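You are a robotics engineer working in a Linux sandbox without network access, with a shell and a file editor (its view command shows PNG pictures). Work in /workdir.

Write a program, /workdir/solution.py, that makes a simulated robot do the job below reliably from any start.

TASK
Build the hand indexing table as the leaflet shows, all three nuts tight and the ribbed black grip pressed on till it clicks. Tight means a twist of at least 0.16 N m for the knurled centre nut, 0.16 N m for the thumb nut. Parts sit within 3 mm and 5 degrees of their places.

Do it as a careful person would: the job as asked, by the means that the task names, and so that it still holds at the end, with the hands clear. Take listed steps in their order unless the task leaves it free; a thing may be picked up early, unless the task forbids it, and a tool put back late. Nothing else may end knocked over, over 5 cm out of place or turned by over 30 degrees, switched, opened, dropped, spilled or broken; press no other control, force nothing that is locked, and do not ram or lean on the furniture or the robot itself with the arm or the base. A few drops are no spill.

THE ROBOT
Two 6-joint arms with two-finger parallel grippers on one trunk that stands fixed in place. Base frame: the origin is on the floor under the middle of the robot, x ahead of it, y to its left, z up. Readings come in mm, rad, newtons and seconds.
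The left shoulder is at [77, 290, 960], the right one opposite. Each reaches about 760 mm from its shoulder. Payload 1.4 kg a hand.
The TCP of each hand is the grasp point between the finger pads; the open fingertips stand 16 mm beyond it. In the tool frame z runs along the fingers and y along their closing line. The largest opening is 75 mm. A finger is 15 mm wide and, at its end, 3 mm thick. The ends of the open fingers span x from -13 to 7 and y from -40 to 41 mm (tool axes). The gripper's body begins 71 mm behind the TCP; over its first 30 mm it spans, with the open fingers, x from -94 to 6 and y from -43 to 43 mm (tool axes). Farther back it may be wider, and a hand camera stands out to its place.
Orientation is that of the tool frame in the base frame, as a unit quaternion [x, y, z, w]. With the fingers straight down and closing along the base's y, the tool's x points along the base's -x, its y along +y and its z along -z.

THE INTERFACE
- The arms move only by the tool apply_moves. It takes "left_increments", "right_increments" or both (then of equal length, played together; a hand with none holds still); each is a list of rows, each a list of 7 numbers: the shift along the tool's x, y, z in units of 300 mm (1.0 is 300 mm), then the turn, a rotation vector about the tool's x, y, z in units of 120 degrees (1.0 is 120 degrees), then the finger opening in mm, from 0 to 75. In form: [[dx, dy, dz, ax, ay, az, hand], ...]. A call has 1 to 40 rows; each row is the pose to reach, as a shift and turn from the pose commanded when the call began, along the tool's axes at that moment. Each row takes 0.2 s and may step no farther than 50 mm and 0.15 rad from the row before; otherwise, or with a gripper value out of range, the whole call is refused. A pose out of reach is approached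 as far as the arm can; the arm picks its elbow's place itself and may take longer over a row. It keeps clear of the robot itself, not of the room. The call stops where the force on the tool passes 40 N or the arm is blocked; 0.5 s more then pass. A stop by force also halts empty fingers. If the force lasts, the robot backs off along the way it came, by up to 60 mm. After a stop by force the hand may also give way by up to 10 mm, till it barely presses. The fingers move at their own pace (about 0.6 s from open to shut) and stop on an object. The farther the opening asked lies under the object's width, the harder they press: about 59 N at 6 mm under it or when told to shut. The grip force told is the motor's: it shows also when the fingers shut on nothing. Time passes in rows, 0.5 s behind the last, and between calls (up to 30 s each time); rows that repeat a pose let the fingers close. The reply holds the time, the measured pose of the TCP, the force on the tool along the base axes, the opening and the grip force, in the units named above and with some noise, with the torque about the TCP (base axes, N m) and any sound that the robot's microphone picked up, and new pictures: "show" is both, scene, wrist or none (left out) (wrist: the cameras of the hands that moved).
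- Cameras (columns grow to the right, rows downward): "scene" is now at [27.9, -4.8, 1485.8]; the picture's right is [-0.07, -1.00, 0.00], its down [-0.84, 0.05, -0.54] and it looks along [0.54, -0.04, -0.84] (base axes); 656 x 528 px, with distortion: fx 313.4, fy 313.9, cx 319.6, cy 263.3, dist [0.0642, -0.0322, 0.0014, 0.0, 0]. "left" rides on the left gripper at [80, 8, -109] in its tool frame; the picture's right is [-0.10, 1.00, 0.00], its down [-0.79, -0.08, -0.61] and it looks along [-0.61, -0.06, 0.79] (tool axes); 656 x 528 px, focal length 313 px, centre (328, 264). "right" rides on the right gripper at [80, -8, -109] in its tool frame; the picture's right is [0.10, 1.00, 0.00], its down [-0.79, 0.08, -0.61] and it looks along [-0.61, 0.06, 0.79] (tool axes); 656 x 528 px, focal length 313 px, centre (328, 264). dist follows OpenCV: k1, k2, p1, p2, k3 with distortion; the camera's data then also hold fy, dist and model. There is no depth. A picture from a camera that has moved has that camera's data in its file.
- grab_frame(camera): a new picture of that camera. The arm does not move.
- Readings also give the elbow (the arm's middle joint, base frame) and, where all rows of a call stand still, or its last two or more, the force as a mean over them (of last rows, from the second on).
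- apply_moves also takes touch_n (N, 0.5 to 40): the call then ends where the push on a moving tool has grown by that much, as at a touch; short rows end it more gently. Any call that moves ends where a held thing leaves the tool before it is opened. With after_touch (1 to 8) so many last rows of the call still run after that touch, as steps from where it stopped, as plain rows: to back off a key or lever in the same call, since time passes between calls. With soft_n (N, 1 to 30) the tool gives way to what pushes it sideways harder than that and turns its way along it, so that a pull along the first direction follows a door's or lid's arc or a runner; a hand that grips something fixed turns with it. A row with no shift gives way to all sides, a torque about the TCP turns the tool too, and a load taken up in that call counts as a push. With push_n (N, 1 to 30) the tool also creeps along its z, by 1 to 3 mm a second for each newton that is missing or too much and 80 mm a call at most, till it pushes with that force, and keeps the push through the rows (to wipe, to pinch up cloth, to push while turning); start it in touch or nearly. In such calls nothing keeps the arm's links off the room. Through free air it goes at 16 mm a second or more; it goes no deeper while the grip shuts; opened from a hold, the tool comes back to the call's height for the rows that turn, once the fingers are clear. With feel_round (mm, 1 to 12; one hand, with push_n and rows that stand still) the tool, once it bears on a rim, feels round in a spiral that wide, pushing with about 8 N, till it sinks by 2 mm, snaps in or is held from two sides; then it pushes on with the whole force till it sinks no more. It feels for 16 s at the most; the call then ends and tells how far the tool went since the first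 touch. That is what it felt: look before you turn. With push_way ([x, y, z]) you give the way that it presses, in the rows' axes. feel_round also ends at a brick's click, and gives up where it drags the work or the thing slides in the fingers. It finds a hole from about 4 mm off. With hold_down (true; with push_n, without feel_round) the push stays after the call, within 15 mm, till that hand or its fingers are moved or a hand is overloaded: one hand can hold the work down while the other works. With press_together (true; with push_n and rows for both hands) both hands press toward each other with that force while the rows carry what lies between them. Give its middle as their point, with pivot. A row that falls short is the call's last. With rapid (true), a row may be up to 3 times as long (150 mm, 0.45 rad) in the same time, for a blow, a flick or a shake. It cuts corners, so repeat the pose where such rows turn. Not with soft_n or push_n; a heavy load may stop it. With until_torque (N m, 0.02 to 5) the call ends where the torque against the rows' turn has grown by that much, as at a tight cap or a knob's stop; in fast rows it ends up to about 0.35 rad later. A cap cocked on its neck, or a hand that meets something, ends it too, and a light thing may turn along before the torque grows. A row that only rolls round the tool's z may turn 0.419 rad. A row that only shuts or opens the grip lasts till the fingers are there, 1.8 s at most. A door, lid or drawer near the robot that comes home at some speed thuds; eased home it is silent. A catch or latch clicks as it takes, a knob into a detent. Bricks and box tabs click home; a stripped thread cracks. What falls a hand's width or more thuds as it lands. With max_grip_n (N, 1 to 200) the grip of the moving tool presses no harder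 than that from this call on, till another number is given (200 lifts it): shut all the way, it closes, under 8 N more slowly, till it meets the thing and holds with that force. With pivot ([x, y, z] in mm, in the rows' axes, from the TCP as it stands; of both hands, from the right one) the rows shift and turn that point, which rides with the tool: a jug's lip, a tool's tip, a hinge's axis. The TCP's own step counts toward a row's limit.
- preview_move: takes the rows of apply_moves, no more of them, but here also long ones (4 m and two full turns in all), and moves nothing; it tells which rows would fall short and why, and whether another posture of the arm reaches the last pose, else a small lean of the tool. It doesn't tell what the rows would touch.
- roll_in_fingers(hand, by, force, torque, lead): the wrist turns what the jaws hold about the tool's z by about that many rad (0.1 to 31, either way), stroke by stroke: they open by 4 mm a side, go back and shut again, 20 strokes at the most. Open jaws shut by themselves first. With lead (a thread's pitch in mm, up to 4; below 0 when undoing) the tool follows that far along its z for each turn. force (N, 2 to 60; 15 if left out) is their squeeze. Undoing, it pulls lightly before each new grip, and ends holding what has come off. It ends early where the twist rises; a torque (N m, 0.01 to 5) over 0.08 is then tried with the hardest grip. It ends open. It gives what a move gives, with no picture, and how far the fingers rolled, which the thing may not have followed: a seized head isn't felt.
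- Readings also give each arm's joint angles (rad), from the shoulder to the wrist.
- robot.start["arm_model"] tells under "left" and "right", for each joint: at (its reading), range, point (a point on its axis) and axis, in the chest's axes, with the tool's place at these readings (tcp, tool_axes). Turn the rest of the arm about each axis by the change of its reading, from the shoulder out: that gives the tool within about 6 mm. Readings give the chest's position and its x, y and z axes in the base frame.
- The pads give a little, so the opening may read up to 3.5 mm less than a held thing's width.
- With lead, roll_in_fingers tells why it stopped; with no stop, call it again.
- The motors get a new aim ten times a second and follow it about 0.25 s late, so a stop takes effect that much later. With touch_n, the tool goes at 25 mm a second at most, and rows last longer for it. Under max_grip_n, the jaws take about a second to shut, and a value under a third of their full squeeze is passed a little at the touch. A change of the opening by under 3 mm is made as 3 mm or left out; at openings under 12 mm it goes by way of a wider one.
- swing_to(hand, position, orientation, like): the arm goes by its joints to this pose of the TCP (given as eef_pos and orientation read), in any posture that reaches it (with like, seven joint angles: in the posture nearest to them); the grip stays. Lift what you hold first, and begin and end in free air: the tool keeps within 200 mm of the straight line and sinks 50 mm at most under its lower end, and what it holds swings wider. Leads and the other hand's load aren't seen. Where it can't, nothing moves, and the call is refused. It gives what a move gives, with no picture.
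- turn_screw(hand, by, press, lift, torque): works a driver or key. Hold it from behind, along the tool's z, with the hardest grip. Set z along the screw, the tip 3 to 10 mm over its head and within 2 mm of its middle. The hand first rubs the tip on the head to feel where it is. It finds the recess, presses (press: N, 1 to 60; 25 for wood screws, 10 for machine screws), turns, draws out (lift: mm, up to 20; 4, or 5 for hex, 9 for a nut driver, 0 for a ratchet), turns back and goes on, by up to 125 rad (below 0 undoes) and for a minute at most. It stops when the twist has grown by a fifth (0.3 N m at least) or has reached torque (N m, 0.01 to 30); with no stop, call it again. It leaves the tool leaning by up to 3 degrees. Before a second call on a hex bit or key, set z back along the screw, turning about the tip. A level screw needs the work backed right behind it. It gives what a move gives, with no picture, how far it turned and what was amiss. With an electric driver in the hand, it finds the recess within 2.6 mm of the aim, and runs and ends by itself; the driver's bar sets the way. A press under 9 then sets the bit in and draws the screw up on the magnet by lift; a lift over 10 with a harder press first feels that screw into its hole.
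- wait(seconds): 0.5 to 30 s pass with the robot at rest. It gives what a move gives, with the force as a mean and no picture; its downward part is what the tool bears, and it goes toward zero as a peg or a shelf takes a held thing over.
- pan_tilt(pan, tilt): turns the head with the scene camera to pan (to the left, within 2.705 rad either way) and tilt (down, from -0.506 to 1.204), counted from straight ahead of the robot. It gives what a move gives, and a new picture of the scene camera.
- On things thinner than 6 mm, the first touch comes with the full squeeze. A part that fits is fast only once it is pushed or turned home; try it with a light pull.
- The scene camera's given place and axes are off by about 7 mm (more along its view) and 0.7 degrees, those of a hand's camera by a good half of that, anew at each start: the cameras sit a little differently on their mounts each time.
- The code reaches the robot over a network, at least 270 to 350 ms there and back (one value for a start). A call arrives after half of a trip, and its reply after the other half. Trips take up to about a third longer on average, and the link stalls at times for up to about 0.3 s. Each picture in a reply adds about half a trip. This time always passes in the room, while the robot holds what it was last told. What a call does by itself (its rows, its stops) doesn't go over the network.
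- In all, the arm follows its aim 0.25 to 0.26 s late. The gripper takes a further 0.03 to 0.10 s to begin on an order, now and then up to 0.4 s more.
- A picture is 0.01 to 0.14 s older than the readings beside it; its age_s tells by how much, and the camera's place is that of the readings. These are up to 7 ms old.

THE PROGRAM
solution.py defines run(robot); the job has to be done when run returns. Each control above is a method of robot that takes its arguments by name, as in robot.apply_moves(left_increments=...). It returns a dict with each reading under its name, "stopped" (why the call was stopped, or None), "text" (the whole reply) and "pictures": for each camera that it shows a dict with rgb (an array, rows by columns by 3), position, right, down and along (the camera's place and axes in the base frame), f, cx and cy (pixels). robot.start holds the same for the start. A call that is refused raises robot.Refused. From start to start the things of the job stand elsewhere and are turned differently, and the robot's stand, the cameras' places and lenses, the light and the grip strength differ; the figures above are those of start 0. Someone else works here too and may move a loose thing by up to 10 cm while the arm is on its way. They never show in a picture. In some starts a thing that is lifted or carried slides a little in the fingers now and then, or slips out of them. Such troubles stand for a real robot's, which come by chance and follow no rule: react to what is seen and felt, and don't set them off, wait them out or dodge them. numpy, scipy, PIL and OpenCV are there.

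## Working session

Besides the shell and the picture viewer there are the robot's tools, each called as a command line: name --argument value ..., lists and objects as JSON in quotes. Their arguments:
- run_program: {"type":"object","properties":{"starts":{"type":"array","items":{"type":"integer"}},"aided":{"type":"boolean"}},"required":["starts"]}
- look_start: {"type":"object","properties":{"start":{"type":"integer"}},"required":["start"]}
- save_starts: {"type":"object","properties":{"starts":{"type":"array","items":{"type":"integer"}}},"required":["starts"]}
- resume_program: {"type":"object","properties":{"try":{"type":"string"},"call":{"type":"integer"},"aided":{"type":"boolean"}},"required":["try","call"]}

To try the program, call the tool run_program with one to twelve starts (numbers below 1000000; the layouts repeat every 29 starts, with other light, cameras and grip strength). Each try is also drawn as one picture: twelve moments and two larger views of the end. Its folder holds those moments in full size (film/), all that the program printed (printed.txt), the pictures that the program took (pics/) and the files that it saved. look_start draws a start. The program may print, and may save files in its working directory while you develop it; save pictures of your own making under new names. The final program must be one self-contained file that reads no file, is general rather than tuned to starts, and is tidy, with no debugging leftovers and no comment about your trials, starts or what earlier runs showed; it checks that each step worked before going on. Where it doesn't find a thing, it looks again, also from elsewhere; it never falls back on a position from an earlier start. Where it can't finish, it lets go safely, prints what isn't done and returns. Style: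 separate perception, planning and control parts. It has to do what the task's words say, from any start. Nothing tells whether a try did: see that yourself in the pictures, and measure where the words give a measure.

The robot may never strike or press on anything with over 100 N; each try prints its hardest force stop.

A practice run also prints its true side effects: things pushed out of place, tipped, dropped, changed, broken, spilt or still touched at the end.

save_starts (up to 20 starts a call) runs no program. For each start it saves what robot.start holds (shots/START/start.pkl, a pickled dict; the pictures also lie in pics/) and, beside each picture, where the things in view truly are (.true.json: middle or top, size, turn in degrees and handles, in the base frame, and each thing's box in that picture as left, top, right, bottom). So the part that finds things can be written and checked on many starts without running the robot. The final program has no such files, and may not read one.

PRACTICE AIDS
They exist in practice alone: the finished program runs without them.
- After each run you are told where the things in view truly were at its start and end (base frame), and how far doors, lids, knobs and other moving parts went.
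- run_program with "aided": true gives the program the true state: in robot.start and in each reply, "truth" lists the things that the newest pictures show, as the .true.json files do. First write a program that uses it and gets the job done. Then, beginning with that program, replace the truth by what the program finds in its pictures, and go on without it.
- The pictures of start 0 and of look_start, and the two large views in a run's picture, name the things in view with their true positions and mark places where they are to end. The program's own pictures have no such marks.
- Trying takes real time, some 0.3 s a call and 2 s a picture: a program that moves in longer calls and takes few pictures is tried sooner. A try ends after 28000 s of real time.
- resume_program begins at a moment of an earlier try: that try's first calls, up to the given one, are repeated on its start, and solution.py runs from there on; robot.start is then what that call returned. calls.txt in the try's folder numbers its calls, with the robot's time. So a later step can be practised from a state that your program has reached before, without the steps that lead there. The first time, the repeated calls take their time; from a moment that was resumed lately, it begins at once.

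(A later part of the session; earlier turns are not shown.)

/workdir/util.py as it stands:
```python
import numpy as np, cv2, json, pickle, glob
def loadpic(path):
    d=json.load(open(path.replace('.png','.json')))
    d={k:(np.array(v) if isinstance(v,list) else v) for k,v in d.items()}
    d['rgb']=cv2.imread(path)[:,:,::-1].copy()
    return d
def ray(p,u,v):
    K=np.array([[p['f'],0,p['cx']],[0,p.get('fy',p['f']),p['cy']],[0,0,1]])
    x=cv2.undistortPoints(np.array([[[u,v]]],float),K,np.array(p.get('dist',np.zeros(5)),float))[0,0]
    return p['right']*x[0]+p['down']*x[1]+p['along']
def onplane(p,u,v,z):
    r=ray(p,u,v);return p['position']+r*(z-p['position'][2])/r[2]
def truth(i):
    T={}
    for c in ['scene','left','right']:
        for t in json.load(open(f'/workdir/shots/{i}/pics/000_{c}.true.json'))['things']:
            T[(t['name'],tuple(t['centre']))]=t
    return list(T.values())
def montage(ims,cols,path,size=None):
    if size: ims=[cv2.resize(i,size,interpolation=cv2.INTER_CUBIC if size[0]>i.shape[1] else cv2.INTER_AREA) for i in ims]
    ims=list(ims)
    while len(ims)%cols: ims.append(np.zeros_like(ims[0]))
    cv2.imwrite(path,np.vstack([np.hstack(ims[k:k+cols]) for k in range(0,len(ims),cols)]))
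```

View /workdir/pics/l.png

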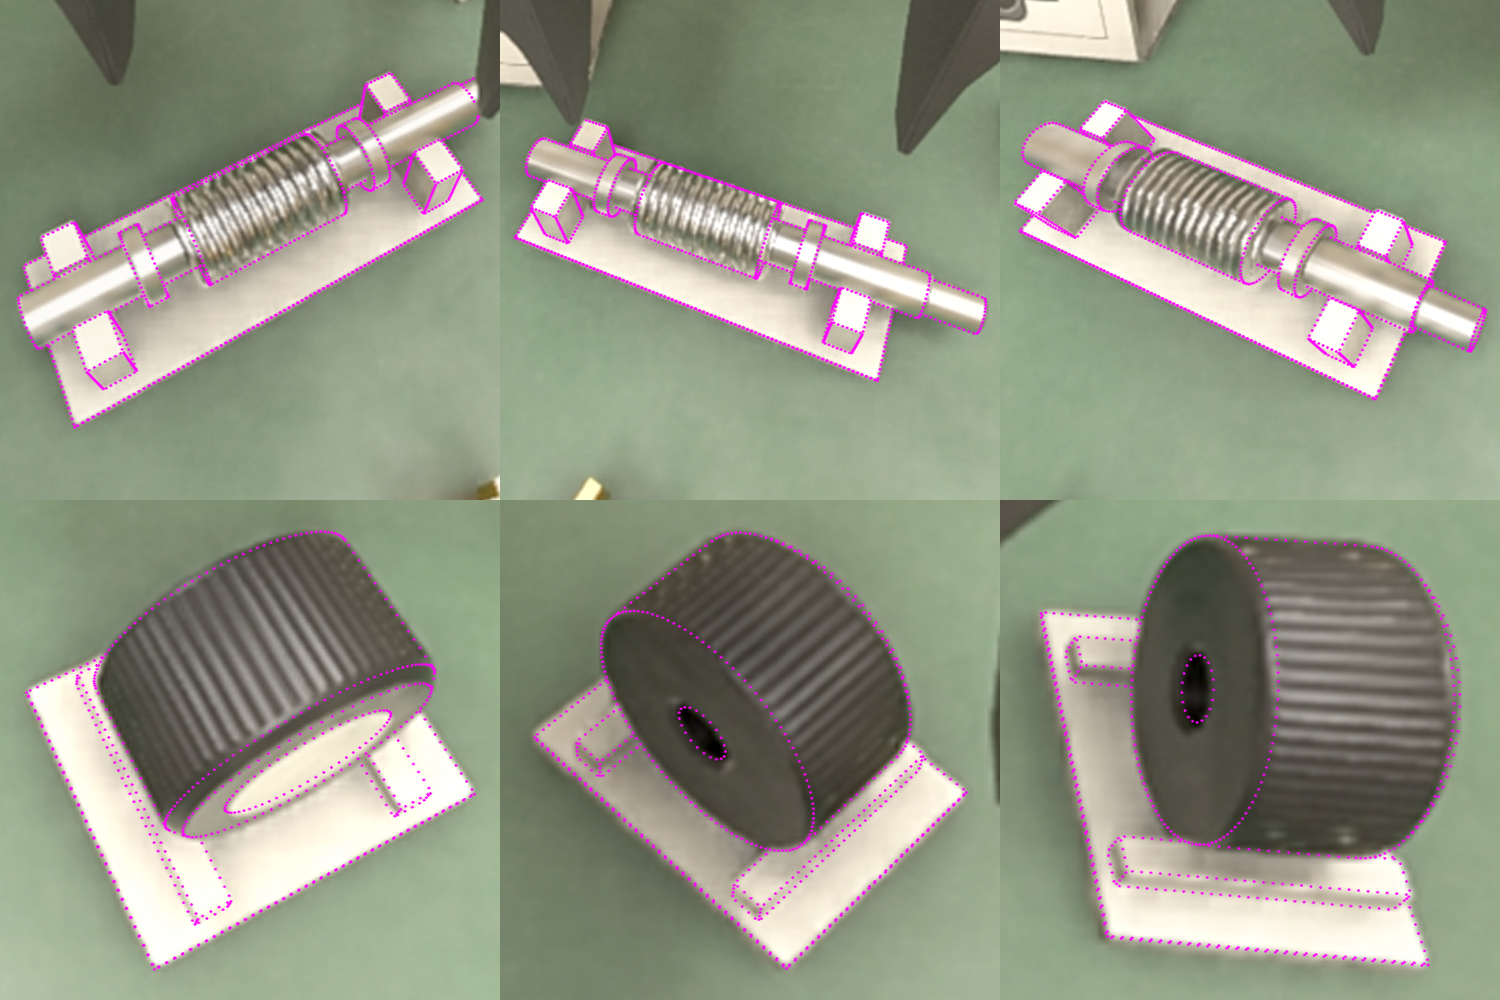

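```bash
cd /workdir; export OMP_NUM_THREADS=1 OPENBLAS_NUM_THREADS=1; python3 cal3.py; cat > solution.py <<'E'
import sys; sys.path.insert(0,'/workdir')
import numpy as np, pickle
from scipy.spatial.transform import Rotation as Rot
def run(robot):
    inc={}
    for s,sg in (('left',1),('right',-1)):
        p=np.array(robot.start[s+'_eef_pos']);R=Rot.from_quat(robot.start[s+'_orientation']).as_matrix()
        d=R.T@(np.array([260,sg*420,990])-p)
        inc[s+'_increments']=[list(d*min(k,16)/16/300)+[0,0,0,75] for k in range(1,18)]
    r=robot.apply_moves(**inc,show='scene')
    pickle.dump(r,open('park.pkl','wb'))
E
```

```text
left [80.2367, 7.62, -109.6946, -0.4968, -0.5479, 1.601] [0.29 0.34 0.15 0.06 0.07 0.05]
right [79.8324, -8.0103, -110.1242, -0.5325, -0.4842, 1.4149] [0.37 0.29 0.15 0.06 0.06 0.06]
meas sd [0.09 0.09 0.17 0.1  0.1  0.06]
obr rms [0.24 0.24 0.15 0.07 0.07 0.07] [462.57  16.69  -0.02  -0.  ]
[[[-0.36  3.56 -2.49  0.12  0.15  0.23]
  [ 0.71  0.69  0.03 -3.27 -0.95 -3.79]
  [ 0.    0.    0.    0.    0.   -0.  ]
  [ 0.13  0.02  0.01 -0.    0.03  0.03]
  [-0.38  1.52  0.5   0.33 -0.84 -0.18]]

 [[ 4.62 -0.94 -6.35 -0.28 -0.15 -0.17]
  [-1.07  0.14  0.18 -0.21 -0.77  2.13]
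  [ 0.    0.    0.   -0.   -0.   -0.  ]
  [ 0.11  0.01  0.01  0.01  0.04  0.02]
  [ 0.38 -1.52  0.74 -0.62 -0.17 -0.27]]]
ogbr rms [0.17 0.21 0.13 0.06 0.06 0.06] [461.69  16.32  -0.02   0.  ]
[[[-0.44  2.44 -0.99  0.09  0.17  0.25]
  [ 0.74  0.18  0.18 -3.12 -0.93 -3.81]
  [ 0.    0.04 -0.02  0.39  0.77 -0.  ]
  [ 0.13  0.01 -0.   -0.02  0.02  0.05]
  [-0.39  0.97 -0.19  0.12 -1.08 -0.19]]

 [[ 4.59 -1.83 -5.1  -0.35 -0.15 -0.17]
  [-1.07 -0.02  0.07 -0.12 -0.74  2.18]
  [ 0.    0.04  0.05  0.3   1.13  0.  ]
  [ 0.12  0.02  0.01  0.01  0.04  0.02]
  [ 0.39 -0.97 -0.34 -0.18 -0.74 -0.27]]]
or rms [0.49 0.65 0.22 0.09 0.08 0.16] [462.66  16.99  -0.02  -0.  ]
[[[-0.48  2.6  -2.21  0.11  0.15  0.24]
  [ 0.58  0.75  0.29 -3.35 -0.94 -3.9 ]
  [-0.   -0.    0.    0.   -0.    0.  ]
  [ 0.   -0.    0.    0.   -0.   -0.  ]
  [-0.38  0.15  1.13  0.16 -0.99 -0.15]]

 [[ 4.69 -2.2  -5.25 -0.27 -0.14 -0.18]
  [-1.19 -0.12  0.55 -0.35 -0.79  1.96]
  [ 0.    0.    0.    0.   -0.   -0.  ]
  [-0.    0.   -0.    0.   -0.   -0.  ]
  [ 0.38 -0.15  2.18 -0.59 -0.13 -0.3 ]]]
[ 0.   10.58  5.48  0.63 -0.02  0.  ] [0.   1.45 0.16 0.29 0.1  0.  ]
```

run_program --starts '[0,1,2,3,4,5,6,7,8,9,10,11]'

```text
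start 0: the program ran to its end; ended at 4 s after 1 calls; force stops 0; side effects: none; picture: runs/006_start0/film.png
truly, at the start (base frame, mm): thrust bearing middle [450.0, 317.0, 748.0], turned -53.0 degrees; worm wheel middle [450.0, -99.0, 755.0], turned -153.0 degrees; slotted face plate middle [532.0, 151.0, 753.0], turned -3.0 degrees; worm shaft middle [628.0, -136.0, 760.0], turned 20.0 degrees; half shell middle [614.0, 158.0, 748.0], turned -32.0 degrees; saddle clamp middle [526.0, -264.0, 748.0], turned 113.0 degrees; half shell middle [420.0, -339.0, 748.0], turned -113.0 degrees; saddle clamp middle [645.0, -9.0, 748.0], turned 142.0 degrees; thumb nut middle [375.0, -48.0, 747.0], turned 79.0 degrees; thumb nut middle [426.0, 50.0, 747.0], turned -36.0 degrees; knurled centre nut middle [333.0, 77.0, 747.0], turned -59.0 degrees; ribbed hand grip middle [404.0, -246.0, 764.0], turned -108.0 degrees; brown sample mailer left front ear middle [364.0, -613.0, 741.0], turned to -0.0 degrees (shut 90.0, open 0.0); sample gear middle [455.0, -438.0, 749.0], turned -90.0 degrees; brown sample mailer left inner wall middle [450.0, -537.0, 741.0], turned to 0.0 degrees (shut 90.0, open 0.0); brown sample mailer left wall top middle [450.0, -570.0, 741.0], turned to 0.0 degrees (shut 90.0, open 0.0)
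truly, at the end (base frame, mm): thrust bearing middle [450.0, 317.0, 748.0], turned -53.0 degrees; worm wheel middle [450.0, -99.0, 755.0], turned -153.0 degrees; slotted face plate middle [532.0, 151.0, 753.0], turned -3.0 degrees; worm shaft middle [628.0, -136.0, 760.0], turned 20.0 degrees; half shell middle [614.0, 158.0, 748.0], turned -32.0 degrees; saddle clamp middle [526.0, -264.0, 748.0], turned 113.0 degrees; half shell middle [420.0, -339.0, 748.0], turned -113.0 degrees; saddle clamp middle [645.0, -9.0, 748.0], turned 142.0 degrees; thumb nut middle [375.0, -48.0, 747.0], turned 79.0 degrees; thumb nut middle [426.0, 50.0, 747.0], turned -36.0 degrees; knurled centre nut middle [333.0, 77.0, 747.0], turned -59.0 degrees; ribbed hand grip middle [404.0, -246.0, 764.0], turned -108.0 degrees; sample gear middle [455.0, -438.0, 749.0], turned -90.0 degrees; brown sample mailer left front ear middle [364.0, -613.0, 741.0], turned to -0.0 degrees (shut 90.0, open 0.0); brown sample mailer left inner wall middle [450.0, -537.0, 741.0], turned to 0.0 degrees (shut 90.0, open 0.0); knob holder middle [404.0, -247.0, 744.0], turned -108.0 degrees
truly, parts that move: brown sample mailer left front ear turns from 90 (shut) to 0 (open) degrees: -0 at the start, -0 to -0 on the way, -0 at the end; brown sample mailer left inner wall turns from 90 (shut) to 0 (open) degrees: 0 at the start, 0 to 0 on the way, 0 at the end; brown sample mailer left wall top turns from 90 (shut) to 0 (open) degrees: 0 at the start, 0 to 0 on the way, 0 at the end

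start 1: the program ran to its end; ended at 5 s after 1 calls; force stops 0; side effects: none; picture: runs/006_start1/film.png
truly, at the start (base frame, mm): thrust bearing middle [374.0, 125.0, 748.0], turned -33.0 degrees; worm wheel middle [278.0, -12.0, 755.0], turned -58.0 degrees; slotted face plate middle [362.0, 237.0, 753.0], turned -163.0 degrees; worm shaft middle [428.0, -205.0, 760.0], turned -2.0 degrees; half shell middle [348.0, -231.0, 748.0], turned 173.0 degrees; saddle clamp middle [536.0, 77.0, 748.0], turned 54.0 degrees; half shell middle [532.0, 135.0, 748.0], turned 7.0 degrees; saddle clamp middle [631.0, -267.0, 748.0], turned -96.0 degrees; thumb nut middle [312.0, -367.0, 747.0], turned 25.0 degrees; thumb nut middle [525.0, -50.0, 747.0], turned 118.0 degrees; knurled centre nut middle [296.0, -191.0, 747.0], turned 86.0 degrees; ribbed hand grip middle [416.0, -331.0, 764.0], turned -110.0 degrees; worm holder middle [429.0, -195.0, 751.0], turned -95.0 degrees; knob holder middle [415.0, -332.0, 744.0], turned -110.0 degrees; sample gear middle [355.0, -488.0, 749.0], turned -90.0 degrees; hand table leaflet middle [727.0, 47.0, 873.0], turned -95.0 degrees
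truly, at the end (base frame, mm): thrust bearing middle [374.0, 125.0, 748.0], turned -33.0 degrees; worm wheel middle [278.0, -12.0, 755.0], turned -58.0 degrees; slotted face plate middle [362.0, 237.0, 753.0], turned -163.0 degrees; worm shaft middle [428.0, -205.0, 760.0], turned -2.0 degrees; half shell middle [348.0, -231.0, 748.0], turned 173.0 degrees; saddle clamp middle [536.0, 77.0, 748.0], turned 54.0 degrees; half shell middle [532.0, 135.0, 748.0], turned 7.0 degrees; saddle clamp middle [631.0, -267.0, 748.0], turned -96.0 degrees; thumb nut middle [312.0, -367.0, 747.0], turned 25.0 degrees; thumb nut middle [525.0, -50.0, 747.0], turned 118.0 degrees; knurled centre nut middle [296.0, -191.0, 747.0], turned 86.0 degrees; ribbed hand grip middle [416.0, -331.0, 764.0], turned -110.0 degrees; sample gear middle [355.0, -488.0, 749.0], turned -90.0 degrees; knob holder middle [415.0, -332.0, 744.0], turned -110.0 degrees; brown sample mailer left inner wall middle [350.0, -587.0, 741.0], turned to 0.0 degrees (shut 90.0, open 0.0); brown sample mailer left wall top middle [350.0, -620.0, 741.0], turned to 0.0 degrees (shut 90.0, open 0.0)
truly, parts that move: brown sample mailer left inner wall turns from 90 (shut) to 0 (open) degrees: 0 at the start, 0 to 0 on the way, 0 at the end; brown sample mailer left wall top turns from 90 (shut) to 0 (open) degrees: 0 at the start, 0 to 0 on the way, 0 at the end

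start 2: the program ran to its end; ended at 4 s after 1 calls; force stops 0; side effects: none; picture: runs/006_start2/film.png
truly, at the start (base frame, mm): thrust bearing middle [322.0, 98.0, 748.0], turned 166.0 degrees; worm wheel middle [466.0, 272.0, 755.0], turned -34.0 degrees; slotted face plate middle [531.0, 394.0, 753.0], turned -162.0 degrees; worm shaft middle [449.0, -6.0, 760.0], turned 4.0 degrees; half shell middle [593.0, 33.0, 748.0], turned -178.0 degrees; saddle clamp middle [558.0, -90.0, 748.0], turned 172.0 degrees; half shell middle [332.0, -183.0, 748.0], turned 87.0 degrees; saddle clamp middle [340.0, 237.0, 748.0], turned -140.0 degrees; thumb nut middle [323.0, -110.0, 747.0], turned -38.0 degrees; thumb nut middle [538.0, 173.0, 747.0], turned -80.0 degrees; knurled centre nut middle [365.0, 387.0, 747.0], turned 20.0 degrees; ribbed hand grip middle [502.0, -192.0, 764.0], turned -78.0 degrees; worm holder middle [449.0, 4.0, 751.0], turned -89.0 degrees; knob holder middle [503.0, -193.0, 744.0], turned -78.0 degrees; sample gear middle [355.0, -338.0, 749.0], turned -90.0 degrees
truly, at the end (base frame, mm): thrust bearing middle [322.0, 98.0, 748.0], turned 166.0 degrees; worm wheel middle [466.0, 272.0, 755.0], turned -34.0 degrees; slotted face plate middle [531.0, 394.0, 753.0], turned -162.0 degrees; worm shaft middle [449.0, -6.0, 760.0], turned 4.0 degrees; half shell middle [593.0, 33.0, 748.0], turned -178.0 degrees; saddle clamp middle [558.0, -90.0, 748.0], turned 172.0 degrees; half shell middle [332.0, -183.0, 748.0], turned 87.0 degrees; saddle clamp middle [340.0, 237.0, 748.0], turned -140.0 degrees; thumb nut middle [323.0, -110.0, 747.0], turned -38.0 degrees; thumb nut middle [538.0, 173.0, 747.0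], turned -80.0 degrees; knurled centre nut middle [365.0, 387.0, 747.0], turned 20.0 degrees; ribbed hand grip middle [502.0, -192.0, 764.0], turned -78.0 degrees; brown sample mailer left front ear middle [264.0, -513.0, 741.0], turned to -0.0 degrees (shut 90.0, open 0.0); brown sample mailer left inner wall middle [350.0, -437.0, 741.0], turned to 0.0 degrees (shut 90.0, open 0.0); brown sample mailer left wall top middle [350.0, -470.0, 741.0], turned to 0.0 degrees (shut 90.0, open 0.0); sample gear middle [355.0, -338.0, 749.0], turned -90.0 degrees
truly, parts that move: brown sample mailer left front ear turns from 90 (shut) to 0 (open) degrees: -0 at the start, -0 to -0 on the way, -0 at the end; brown sample mailer left inner wall turns from 90 (shut) to 0 (open) degrees: 0 at the start, 0 to 0 on the way, 0 at the end; brown sample mailer left wall top turns from 90 (shut) to 0 (open) degrees: 0 at the start, 0 to 0 on the way, 0 at the end

start 3: the program ran to its end; ended at 4 s after 1 calls; force stops 0; side effects: none; picture: runs/006_start3/film.png
truly, at the start (base frame, mm): thrust bearing middle [381.0, 408.0, 748.0], turned 166.0 degrees; worm wheel middle [290.0, 348.0, 755.0], turned 17.0 degrees; slotted face plate middle [515.0, 369.0, 753.0], turned -77.0 degrees; worm shaft middle [577.0, 8.0, 760.0], turned 0.0 degrees; half shell middle [251.0, -103.0, 748.0], turned 118.0 degrees; saddle clamp middle [351.0, 245.0, 748.0], turned 74.0 degrees; half shell middle [378.0, -204.0, 748.0], turned 101.0 degrees; saddle clamp middle [285.0, 135.0, 748.0], turned -34.0 degrees; thumb nut middle [546.0, -95.0, 747.0], turned 89.0 degrees; thumb nut middle [256.0, 56.0, 747.0], turned 81.0 degrees; knurled centre nut middle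 [439.0, 40.0, 747.0], turned 153.0 degrees; ribbed hand grip middle [469.0, -88.0, 764.0], turned -53.0 degrees; knob holder middle [470.0, -88.0, 744.0], turned -53.0 degrees; sample gear middle [355.0, -338.0, 749.0], turned -90.0 degrees; worm holder middle [577.0, 18.0, 751.0], turned -93.0 degrees
truly, at the end (base frame, mm): thrust bearing middle [381.0, 408.0, 748.0], turned 166.0 degrees; worm wheel middle [290.0, 348.0, 755.0], turned 17.0 degrees; slotted face plate middle [515.0, 369.0, 753.0], turned -77.0 degrees; worm shaft middle [577.0, 8.0, 760.0], turned 0.0 degrees; half shell middle [251.0, -103.0, 748.0], turned 118.0 degrees; saddle clamp middle [351.0, 245.0, 748.0], turned 74.0 degrees; half shell middle [378.0, -204.0, 748.0], turned 101.0 degrees; saddle clamp middle [285.0, 135.0, 748.0], turned -34.0 degrees; thumb nut middle [546.0, -95.0, 747.0], turned 89.0 degrees; thumb nut middle [256.0, 56.0, 747.0], turned 81.0 degrees; knurled centre nut middle [439.0, 40.0, 747.0], turned 153.0 degrees; ribbed hand grip middle [469.0, -88.0, 764.0], turned -53.0 degrees; brown sample mailer left front ear middle [264.0, -513.0, 741.0], turned to -0.0 degrees (shut 90.0, open 0.0); brown sample mailer left inner wall middle [350.0, -437.0, 741.0], turned to 0.0 degrees (shut 90.0, open 0.0); brown sample mailer left wall top middle [350.0, -470.0, 741.0], turned to 0.0 degrees (shut 90.0, open 0.0); sample gear middle [355.0, -338.0, 749.0], turned -90.0 degrees
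truly, parts that move: brown sample mailer left front ear turns from 90 (shut) to 0 (open) degrees: -0 at the start, -0 to -0 on the way, -0 at the end; brown sample mailer left inner wall turns from 90 (shut) to 0 (open) degrees: 0 at the start, 0 to 0 on the way, 0 at the end; brown sample mailer left wall top turns from 90 (shut) to 0 (open) degrees: 0 at the start, 0 to 0 on the way, 0 at the end

start 4: the program ran to its end; ended at 4 s after 1 calls; force stops 0; side effects: none; picture: runs/006_start4/film.png
truly, at the start (base frame, mm): thrust bearing middle [640.0, 121.0, 748.0], turned 72.0 degrees; worm wheel middle [331.0, 130.0, 755.0], turned 137.0 degrees; slotted face plate middle [478.0, 300.0, 753.0], turned -57.0 degrees; worm shaft middle [634.0, -93.0, 760.0], turned 27.0 degrees; half shell middle [657.0, -269.0, 748.0], turned 8.0 degrees; saddle clamp middle [455.0, 15.0, 748.0], turned 71.0 degrees; half shell middle [472.0, -59.0, 748.0], turned -17.0 degrees; saddle clamp middle [587.0, 223.0, 748.0], turned 77.0 degrees; thumb nut middle [546.0, -144.0, 747.0], turned 108.0 degrees; thumb nut middle [545.0, -231.0, 747.0], turned -158.0 degrees; knurled centre nut middle [346.0, 286.0, 747.0], turned -35.0 degrees; ribbed hand grip middle [442.0, -193.0, 764.0], turned -73.0 degrees; knob holder middle [442.0, -194.0, 744.0], turned -73.0 degrees; sample gear middle [455.0, -338.0, 749.0], turned -90.0 degrees; brown sample mailer left inner wall middle [450.0, -437.0, 741.0], turned to 0.0 degrees (shut 90.0, open 0.0); brown sample mailer left wall top middle [450.0, -470.0, 741.0], turned to 0.0 degrees (shut 90.0, open 0.0)
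truly, at the end (base frame, mm): thrust bearing middle [640.0, 121.0, 748.0], turned 72.0 degrees; worm wheel middle [331.0, 130.0, 755.0], turned 137.0 degrees; slotted face plate middle [478.0, 300.0, 753.0], turned -57.0 degrees; worm shaft middle [634.0, -93.0, 760.0], turned 27.0 degrees; half shell middle [657.0, -269.0, 748.0], turned 8.0 degrees; saddle clamp middle [455.0, 15.0, 748.0], turned 71.0 degrees; half shell middle [472.0, -59.0, 748.0], turned -17.0 degrees; saddle clamp middle [587.0, 223.0, 748.0], turned 77.0 degrees; thumb nut middle [546.0, -144.0, 747.0], turned 108.0 degrees; thumb nut middle [545.0, -231.0, 747.0], turned -158.0 degrees; knurled centre nut middle [346.0, 286.0, 747.0], turned -35.0 degrees; ribbed hand grip middle [442.0, -193.0, 764.0], turned -73.0 degrees; brown sample mailer left front ear middle [365.0, -513.0, 741.0], turned to -0.0 degrees (shut 90.0, open 0.0); brown sample mailer left inner wall middle [450.0, -437.0, 741.0], turned to 0.0 degrees (shut 90.0, open 0.0); brown sample mailer left wall top middle [450.0, -470.0, 741.0], turned to 0.0 degrees (shut 90.0, open 0.0); brown sample mailer left outer wall middle [450.0, -504.0, 741.0], turned to -0.0 degrees (shut 90.0, open 0.0)
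truly, parts that move: brown sample mailer left inner wall turns from 90 (shut) to 0 (open) degrees: 0 at the start, 0 to 0 on the way, 0 at the end; brown sample mailer left wall top turns from 90 (shut) to 0 (open) degrees: 0 at the start, 0 to 0 on the way, 0 at the end; brown sample mailer left front ear turns from 90 (shut) to 0 (open) degrees: -0 at the start, -0 to -0 on the way, -0 at the end; brown sample mailer left outer wall turns from 90 (shut) to 0 (open) degrees: -0 at the start, -0 to -0 on the way, -0 at the end

start 5: the program ran to its end; ended at 4 s after 1 calls; force stops 0; side effects: none; picture: runs/006_start5/film.png
truly, at the start (base frame, mm): thrust bearing middle [329.0, 490.0, 748.0], turned -179.0 degrees; worm wheel middle [430.0, 498.0, 755.0], turned -122.0 degrees; slotted face plate middle [486.0, 348.0, 753.0], turned -84.0 degrees; worm shaft middle [546.0, 13.0, 760.0], turned 13.0 degrees; half shell middle [314.0, 112.0, 748.0], turned 49.0 degrees; saddle clamp middle [286.0, -19.0, 748.0], turned 113.0 degrees; half shell middle [563.0, 151.0, 748.0], turned -93.0 degrees; saddle clamp middle [450.0, 257.0, 748.0], turned 36.0 degrees; thumb nut middle [277.0, -192.0, 747.0], turned -128.0 degrees; thumb nut middle [364.0, 25.0, 747.0], turned 98.0 degrees; knurled centre nut middle [277.0, 273.0, 747.0], turned -169.0 degrees; ribbed hand grip middle [426.0, -52.0, 764.0], turned -83.0 degrees; knob holder middle [426.0, -53.0, 744.0], turned -83.0 degrees; worm holder middle [544.0, 22.0, 751.0], turned -79.0 degrees; sample gear middle [355.0, -288.0, 749.0], turned -90.0 degrees
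truly, at the end (base frame, mm): thrust bearing middle [329.0, 490.0, 748.0], turned -179.0 degrees; worm wheel middle [430.0, 498.0, 755.0], turned -122.0 degrees; slotted face plate middle [486.0, 348.0, 753.0], turned -84.0 degrees; worm shaft middle [546.0, 13.0, 760.0], turned 13.0 degrees; half shell middle [314.0, 112.0, 748.0], turned 49.0 degrees; saddle clamp middle [286.0, -19.0, 748.0], turned 113.0 degrees; half shell middle [563.0, 151.0, 748.0], turned -93.0 degrees; saddle clamp middle [450.0, 257.0, 748.0], turned 36.0 degrees; thumb nut middle [277.0, -192.0, 747.0], turned -128.0 degrees; thumb nut middle [364.0, 25.0, 747.0], turned 98.0 degrees; knurled centre nut middle [277.0, 273.0, 747.0], turned -169.0 degrees; ribbed hand grip middle [426.0, -52.0, 764.0], turned -83.0 degrees; brown sample mailer left front ear middle [265.0, -463.0, 741.0], turned to -0.0 degrees (shut 90.0, open 0.0); brown sample mailer left wall top middle [350.0, -420.0, 741.0], turned to 0.0 degrees (shut 90.0, open 0.0); brown sample mailer left outer wall middle [350.0, -454.0, 741.0], turned to -0.0 degrees (shut 90.0, open 0.0); brown sample mailer left inner wall middle [350.0, -387.0, 741.0], turned to 0.0 degrees (shut 90.0, open 0.0)
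truly, parts that move: brown sample mailer left front ear turns from 90 (shut) to 0 (open) degrees: -0 at the start, -0 to -0 on the way, -0 at the end; brown sample mailer left wall top turns from 90 (shut) to 0 (open) degrees: 0 at the start, 0 to 0 on the way, 0 at the end; brown sample mailer left outer wall turns from 90 (shut) to 0 (open) degrees: -0 at the start, -0 to -0 on the way, -0 at the end; brown sample mailer left inner wall turns from 90 (shut) to 0 (open) degrees: 0 at the start, 0 to 0 on the way, 0 at the end

start 6: the program ran to its end; ended at 4 s after 1 calls; force stops 0; side effects: none; picture: runs/006_start6/film.png
truly, at the start (base frame, mm): thrust bearing middle [384.0, -12.0, 748.0], turned -23.0 degrees; worm wheel middle [580.0, 349.0, 755.0], turned 12.0 degrees; slotted face plate middle [531.0, 186.0, 753.0], turned 168.0 degrees; worm shaft middle [517.0, -106.0, 760.0], turned -3.0 degrees; half shell middle [678.0, -38.0, 748.0], turned -1.0 degrees; saddle clamp middle [404.0, 50.0, 748.0], turned -114.0 degrees; half shell middle [632.0, 84.0, 748.0], turned -34.0 degrees; saddle clamp middle [347.0, 141.0, 748.0], turned -111.0 degrees; thumb nut middle [391.0, -293.0, 747.0], turned -36.0 degrees; thumb nut middle [445.0, 4.0, 747.0], turned 178.0 degrees; knurled centre nut middle [330.0, 231.0, 747.0], turned -11.0 degrees; ribbed hand grip middle [440.0, -139.0, 764.0], turned -103.0 degrees; knob holder middle [439.0, -139.0, 744.0], turned -103.0 degrees; worm holder middle [518.0, -96.0, 751.0], turned -96.0 degrees; sample gear middle [455.0, -388.0, 749.0], turned -90.0 degrees
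truly, at the end (base frame, mm): thrust bearing middle [384.0, -12.0, 748.0], turned -23.0 degrees; worm wheel middle [580.0, 349.0, 755.0], turned 12.0 degrees; slotted face plate middle [531.0, 186.0, 753.0], turned 168.0 degrees; worm shaft middle [517.0, -106.0, 760.0], turned -3.0 degrees; half shell middle [678.0, -38.0, 748.0], turned -1.0 degrees; saddle clamp middle [404.0, 50.0, 748.0], turned -114.0 degrees; half shell middle [632.0, 84.0, 748.0], turned -34.0 degrees; saddle clamp middle [347.0, 141.0, 748.0], turned -111.0 degrees; thumb nut middle [391.0, -293.0, 747.0], turned -36.0 degrees; thumb nut middle [445.0, 4.0, 747.0], turned 178.0 degrees; knurled centre nut middle [330.0, 231.0, 747.0], turned -11.0 degrees; ribbed hand grip middle [440.0, -139.0, 764.0], turned -103.0 degrees; brown sample mailer left front ear middle [364.0, -563.0, 741.0], turned to -0.0 degrees (shut 90.0, open 0.0); sample gear middle [455.0, -388.0, 749.0], turned -90.0 degrees; brown sample mailer left inner wall middle [450.0, -487.0, 741.0], turned to 0.0 degrees (shut 90.0, open 0.0); brown sample mailer left wall top middle [450.0, -520.0, 741.0], turned to 0.0 degrees (shut 90.0, open 0.0)
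truly, parts that move: brown sample mailer left front ear turns from 90 (shut) to 0 (open) degrees: -0 at the start, -0 to -0 on the way, -0 at the end; brown sample mailer left inner wall turns from 90 (shut) to 0 (open) degrees: 0 at the start, 0 to 0 on the way, 0 at the end; brown sample mailer left wall top turns from 90 (shut) to 0 (open) degrees: 0 at the start, 0 to 0 on the way, 0 at the end

start 7: the program ran to its end; ended at 4 s after 1 calls; force stops 0; side effects: none; picture: runs/006_start7/film.png
truly, at the start (base frame, mm): thrust bearing middle [261.0, 295.0, 748.0], turned -104.0 degrees; worm wheel middle [356.0, 234.0, 755.0], turned -111.0 degrees; slotted face plate middle [501.0, 206.0, 753.0], turned 59.0 degrees; worm shaft middle [426.0, -114.0, 760.0], turned -29.0 degrees; half shell middle [292.0, -230.0, 748.0], turned 147.0 degrees; saddle clamp middle [283.0, 84.0, 748.0], turned -100.0 degrees; half shell middle [669.0, -212.0, 748.0], turned -17.0 degrees; saddle clamp middle [255.0, -168.0, 748.0], turned -10.0 degrees; thumb nut middle [349.0, -142.0, 747.0], turned -156.0 degrees; thumb nut middle [371.0, -15.0, 747.0], turned 90.0 degrees; knurled centre nut middle [275.0, -66.0, 747.0], turned 127.0 degrees; ribbed hand grip middle [474.0, -267.0, 764.0], turned -70.0 degrees; brown sample mailer left inner wall middle [350.0, -487.0, 741.0], turned to 0.0 degrees (shut 90.0, open 0.0); brown sample mailer left front ear middle [265.0, -563.0, 741.0], turned to -0.0 degrees (shut 90.0, open 0.0); sample gear middle [355.0, -388.0, 749.0], turned -90.0 degrees; brown sample mailer left wall top middle [350.0, -520.0, 741.0], turned to 0.0 degrees (shut 90.0, open 0.0)
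truly, at the end (base frame, mm): thrust bearing middle [261.0, 295.0, 748.0], turned -104.0 degrees; worm wheel middle [356.0, 234.0, 755.0], turned -111.0 degrees; slotted face plate middle [501.0, 206.0, 753.0], turned 59.0 degrees; worm shaft middle [426.0, -114.0, 760.0], turned -29.0 degrees; half shell middle [292.0, -230.0, 748.0], turned 147.0 degrees; saddle clamp middle [283.0, 84.0, 748.0], turned -100.0 degrees; half shell middle [669.0, -212.0, 748.0], turned -17.0 degrees; saddle clamp middle [255.0, -168.0, 748.0], turned -10.0 degrees; thumb nut middle [349.0, -142.0, 747.0], turned -156.0 degrees; thumb nut middle [371.0, -15.0, 747.0], turned 90.0 degrees; knurled centre nut middle [275.0, -66.0, 747.0], turned 127.0 degrees; ribbed hand grip middle [474.0, -267.0, 764.0], turned -70.0 degrees; sample gear middle [355.0, -388.0, 749.0], turned -90.0 degrees; brown sample mailer left inner wall middle [350.0, -487.0, 741.0], turned to 0.0 degrees (shut 90.0, open 0.0); brown sample mailer left wall top middle [350.0, -520.0, 741.0], turned to 0.0 degrees (shut 90.0, open 0.0); brown sample mailer left front ear middle [265.0, -563.0, 741.0], turned to -0.0 degrees (shut 90.0, open 0.0)
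truly, parts that move: brown sample mailer left inner wall turns from 90 (shut) to 0 (open) degrees: 0 at the start, 0 to 0 on the way, 0 at the end; brown sample mailer left front ear turns from 90 (shut) to 0 (open) degrees: -0 at the start, -0 to -0 on the way, -0 at the end; brown sample mailer left wall top turns from 90 (shut) to 0 (open) degrees: 0 at the start, 0 to 0 on the way, 0 at the end

start 8: the program ran to its end; ended at 4 s after 1 calls; force stops 0; side effects: none; picture: runs/006_start8/film.png
truly, at the start (base frame, mm): thrust bearing middle [394.0, 73.0, 748.0], turned -180.0 degrees; worm wheel middle [364.0, 265.0, 755.0], turned 66.0 degrees; slotted face plate middle [558.0, 153.0, 753.0], turned -167.0 degrees; worm shaft middle [562.0, -192.0, 760.0], turned 5.0 degrees; half shell middle [324.0, -23.0, 748.0], turned -30.0 degrees; saddle clamp middle [384.0, 170.0, 748.0], turned -42.0 degrees; half shell middle [577.0, 31.0, 748.0], turned 65.0 degrees; saddle clamp middle [345.0, -414.0, 748.0], turned 41.0 degrees; thumb nut middle [365.0, -299.0, 747.0], turned 28.0 degrees; thumb nut middle [307.0, -98.0, 747.0], turned -161.0 degrees; knurled centre nut middle [585.0, -60.0, 747.0], turned 76.0 degrees; ribbed hand grip middle [407.0, -218.0, 764.0], turned -55.0 degrees; knob holder middle [408.0, -219.0, 744.0], turned -55.0 degrees; worm holder middle [561.0, -182.0, 751.0], turned -88.0 degrees; sample gear middle [405.0, -488.0, 749.0], turned -90.0 degrees
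truly, at the end (base frame, mm): thrust bearing middle [394.0, 73.0, 748.0], turned -180.0 degrees; worm wheel middle [364.0, 265.0, 755.0], turned 66.0 degrees; slotted face plate middle [558.0, 153.0, 753.0], turned -167.0 degrees; worm shaft middle [562.0, -192.0, 760.0], turned 5.0 degrees; half shell middle [324.0, -23.0, 748.0], turned -30.0 degrees; saddle clamp middle [384.0, 170.0, 748.0], turned -42.0 degrees; half shell middle [577.0, 31.0, 748.0], turned 65.0 degrees; saddle clamp middle [345.0, -414.0, 748.0], turned 41.0 degrees; thumb nut middle [365.0, -299.0, 747.0], turned 28.0 degrees; thumb nut middle [307.0, -98.0, 747.0], turned -161.0 degrees; knurled centre nut middle [585.0, -60.0, 747.0], turned 76.0 degrees; ribbed hand grip middle [407.0, -218.0, 764.0], turned -55.0 degrees; sample gear middle [405.0, -488.0, 749.0], turned -90.0 degrees; brown sample mailer left inner wall middle [400.0, -587.0, 741.0], turned to 0.0 degrees (shut 90.0, open 0.0); brown sample mailer left wall top middle [400.0, -620.0, 741.0], turned to 0.0 degrees (shut 90.0, open 0.0); knob holder middle [408.0, -219.0, 744.0], turned -55.0 degrees
truly, parts that move: brown sample mailer left inner wall turns from 90 (shut) to 0 (open) degrees: 0 at the start, 0 to 0 on the way, 0 at the end; brown sample mailer left wall top turns from 90 (shut) to 0 (open) degrees: 0 at the start, 0 to 0 on the way, 0 at the end

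start 9: the program ran to its end; ended at 4 s after 1 calls; force stops 0; side effects: none; picture: runs/006_start9/film.png
truly, at the start (base frame, mm): thrust bearing middle [375.0, -157.0, 748.0], turned -104.0 degrees; worm wheel middle [367.0, 318.0, 755.0], turned 116.0 degrees; slotted face plate middle [512.0, 232.0, 753.0], turned 31.0 degrees; worm shaft middle [552.0, -137.0, 760.0], turned -1.0 degrees; half shell middle [372.0, 104.0, 748.0], turned -82.0 degrees; saddle clamp middle [285.0, -87.0, 748.0], turned -38.0 degrees; half shell middle [336.0, -246.0, 748.0], turned 131.0 degrees; saddle clamp middle [556.0, -339.0, 748.0], turned 173.0 degrees; thumb nut middle [347.0, -365.0, 747.0], turned -137.0 degrees; thumb nut middle [352.0, 23.0, 747.0], turned 43.0 degrees; knurled centre nut middle [581.0, 27.0, 747.0], turned -83.0 degrees; ribbed hand grip middle [451.0, -220.0, 764.0], turned -96.0 degrees; knob holder middle [451.0, -221.0, 744.0], turned -96.0 degrees; sample gear middle [405.0, -388.0, 749.0], turned -90.0 degrees; worm holder middle [552.0, -127.0, 751.0], turned -94.0 degrees; brown sample mailer left inner wall middle [400.0, -487.0, 741.0], turned to 0.0 degrees (shut 90.0, open 0.0)
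truly, at the end (base frame, mm): thrust bearing middle [375.0, -157.0, 748.0], turned -104.0 degrees; worm wheel middle [367.0, 318.0, 755.0], turned 116.0 degrees; slotted face plate middle [512.0, 232.0, 753.0], turned 31.0 degrees; worm shaft middle [552.0, -137.0, 760.0], turned -1.0 degrees; half shell middle [372.0, 104.0, 748.0], turned -82.0 degrees; saddle clamp middle [285.0, -87.0, 748.0], turned -38.0 degrees; half shell middle [336.0, -246.0, 748.0], turned 131.0 degrees; saddle clamp middle [556.0, -339.0, 748.0], turned 173.0 degrees; thumb nut middle [347.0, -365.0, 747.0], turned -137.0 degrees; thumb nut middle [352.0, 23.0, 747.0], turned 43.0 degrees; knurled centre nut middle [581.0, 27.0, 747.0], turned -83.0 degrees; ribbed hand grip middle [451.0, -220.0, 764.0], turned -96.0 degrees; sample gear middle [405.0, -388.0, 749.0], turned -90.0 degrees; brown sample mailer left front ear middle [315.0, -563.0, 741.0], turned to -0.0 degrees (shut 90.0, open 0.0); brown sample mailer left inner wall middle [400.0, -487.0, 741.0], turned to 0.0 degrees (shut 90.0, open 0.0); brown sample mailer left wall top middle [400.0, -520.0, 741.0], turned to 0.0 degrees (shut 90.0, open 0.0)
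truly, parts that move: brown sample mailer left inner wall turns from 90 (shut) to 0 (open) degrees: 0 at the start, 0 to 0 on the way, 0 at the end; brown sample mailer left front ear turns from 90 (shut) to 0 (open) degrees: -0 at the start, -0 to -0 on the way, -0 at the end; brown sample mailer left wall top turns from 90 (shut) to 0 (open) degrees: 0 at the start, 0 to 0 on the way, 0 at the end

start 10: the program ran to its end; ended at 4 s after 1 calls; force stops 0; side effects: none; picture: runs/006_start10/film.png
truly, at the start (base frame, mm): thrust bearing middle [408.0, 47.0, 748.0], turned 69.0 degrees; worm wheel middle [649.0, 157.0, 755.0], turned -143.0 degrees; slotted face plate middle [519.0, 304.0, 753.0], turned 62.0 degrees; worm shaft middle [640.0, -208.0, 760.0], turned -2.0 degrees; half shell middle [532.0, -132.0, 748.0], turned -130.0 degrees; saddle clamp middle [446.0, -81.0, 748.0], turned 21.0 degrees; half shell middle [482.0, -279.0, 748.0], turned 67.0 degrees; saddle clamp middle [475.0, 121.0, 748.0], turned 151.0 degrees; thumb nut middle [393.0, -95.0, 747.0], turned -175.0 degrees; thumb nut middle [493.0, -70.0, 747.0], turned -134.0 degrees; knurled centre nut middle [564.0, 181.0, 747.0], turned 129.0 degrees; ribbed hand grip middle [563.0, -213.0, 764.0], turned -98.0 degrees; sample gear middle [455.0, -438.0, 749.0], turned -90.0 degrees; knob holder middle [563.0, -214.0, 744.0], turned -98.0 degrees; worm holder middle [641.0, -198.0, 751.0], turned -94.0 degrees; brown sample mailer left inner wall middle [450.0, -537.0, 741.0], turned to 0.0 degrees (shut 90.0, open 0.0)
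truly, at the end (base frame, mm): thrust bearing middle [408.0, 47.0, 748.0], turned 69.0 degrees; worm wheel middle [649.0, 157.0, 755.0], turned -143.0 degrees; slotted face plate middle [519.0, 304.0, 753.0], turned 62.0 degrees; worm shaft middle [640.0, -208.0, 760.0], turned -2.0 degrees; half shell middle [532.0, -132.0, 748.0], turned -130.0 degrees; saddle clamp middle [446.0, -81.0, 748.0], turned 21.0 degrees; half shell middle [482.0, -279.0, 748.0], turned 67.0 degrees; saddle clamp middle [475.0, 121.0, 748.0], turned 151.0 degrees; thumb nut middle [393.0, -95.0, 747.0], turned -175.0 degrees; thumb nut middle [493.0, -70.0, 747.0], turned -134.0 degrees; knurled centre nut middle [564.0, 181.0, 747.0], turned 129.0 degrees; ribbed hand grip middle [563.0, -213.0, 764.0], turned -98.0 degrees; sample gear middle [455.0, -438.0, 749.0], turned -90.0 degrees; brown sample mailer left front ear middle [364.0, -613.0, 741.0], turned to -0.0 degrees (shut 90.0, open 0.0); brown sample mailer left inner wall middle [450.0, -537.0, 741.0], turned to 0.0 degrees (shut 90.0, open 0.0); brown sample mailer left wall top middle [450.0, -570.0, 741.0], turned to 0.0 degrees (shut 90.0, open 0.0)
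truly, parts that move: brown sample mailer left inner wall turns from 90 (shut) to 0 (open) degrees: 0 at the start, 0 to 0 on the way, 0 at the end; brown sample mailer left front ear turns from 90 (shut) to 0 (open) degrees: -0 at the start, -0 to -0 on the way, -0 at the end; brown sample mailer left wall top turns from 90 (shut) to 0 (open) degrees: 0 at the start, 0 to 0 on the way, 0 at the end

start 11: the program ran to its end; ended at 4 s after 1 calls; force stops 0; side effects: none; picture: runs/006_start11/film.png
truly, at the start (base frame, mm): thrust bearing middle [358.0, 63.0, 748.0], turned 10.0 degrees; worm wheel middle [519.0, 376.0, 755.0], turned -125.0 degrees; slotted face plate middle [514.0, 252.0, 753.0], turned 80.0 degrees; worm shaft middle [574.0, -29.0, 760.0], turned -5.0 degrees; half shell middle [333.0, -67.0, 748.0], turned 155.0 degrees; saddle clamp middle [640.0, 122.0, 748.0], turned -136.0 degrees; half shell middle [527.0, -125.0, 748.0], turned -101.0 degrees; saddle clamp middle [372.0, -191.0, 748.0], turned 170.0 degrees; thumb nut middle [439.0, -268.0, 747.0], turned -177.0 degrees; thumb nut middle [444.0, 37.0, 747.0], turned 179.0 degrees; knurled centre nut middle [435.0, 386.0, 747.0], turned 58.0 degrees; ribbed hand grip middle [417.0, -104.0, 764.0], turned -56.0 degrees; knob holder middle [418.0, -105.0, 744.0], turned -56.0 degrees; sample gear middle [455.0, -338.0, 749.0], turned -90.0 degrees; worm holder middle [575.0, -19.0, 751.0], turned -97.0 degrees; brown sample mailer left inner wall middle [450.0, -437.0, 741.0], turned to 0.0 degrees (shut 90.0, open 0.0)
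truly, at the end (base frame, mm): thrust bearing middle [358.0, 63.0, 748.0], turned 10.0 degrees; worm wheel middle [519.0, 376.0, 755.0], turned -125.0 degrees; slotted face plate middle [514.0, 252.0, 753.0], turned 80.0 degrees; worm shaft middle [574.0, -29.0, 760.0], turned -5.0 degrees; half shell middle [333.0, -67.0, 748.0], turned 155.0 degrees; saddle clamp middle [640.0, 122.0, 748.0], turned -136.0 degrees; half shell middle [527.0, -125.0, 748.0], turned -101.0 degrees; saddle clamp middle [372.0, -191.0, 748.0], turned 170.0 degrees; thumb nut middle [439.0, -268.0, 747.0], turned -177.0 degrees; thumb nut middle [444.0, 37.0, 747.0], turned 179.0 degrees; knurled centre nut middle [435.0, 386.0, 747.0], turned 58.0 degrees; ribbed hand grip middle [417.0, -104.0, 764.0], turned -56.0 degrees; brown sample mailer left front ear middle [365.0, -513.0, 741.0], turned to -0.0 degrees (shut 90.0, open 0.0); brown sample mailer left inner wall middle [450.0, -437.0, 741.0], turned to 0.0 degrees (shut 90.0, open 0.0); brown sample mailer left wall top middle [450.0, -470.0, 741.0], turned to 0.0 degrees (shut 90.0, open 0.0); sample gear middle [455.0, -338.0, 749.0], turned -90.0 degrees
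truly, parts that move: brown sample mailer left inner wall turns from 90 (shut) to 0 (open) degrees: 0 at the start, 0 to 0 on the way, 0 at the end; brown sample mailer left front ear turns from 90 (shut) to 0 (open) degrees: -0 at the start, -0 to -0 on the way, -0 at the end; brown sample mailer left wall top turns from 90 (shut) to 0 (open) degrees: 0 at the start, 0 to 0 on the way, 0 at the end
```

```bash
cd /workdir; export OMP_NUM_THREADS=1 OPENBLAS_NUM_THREADS=1; cat > t2.py <<'E'
from util import *
ims=[]
for i in range(12):
    p=pickle.load(open(f'runs/006_start{i}/park.pkl','rb'))['pictures']['scene']
    ims.append(p['rgb'][60:400,60:600,::-1])
montage(ims,3,'pics/l.png')
E
python3 t2.py
```

```text
(no output)
```

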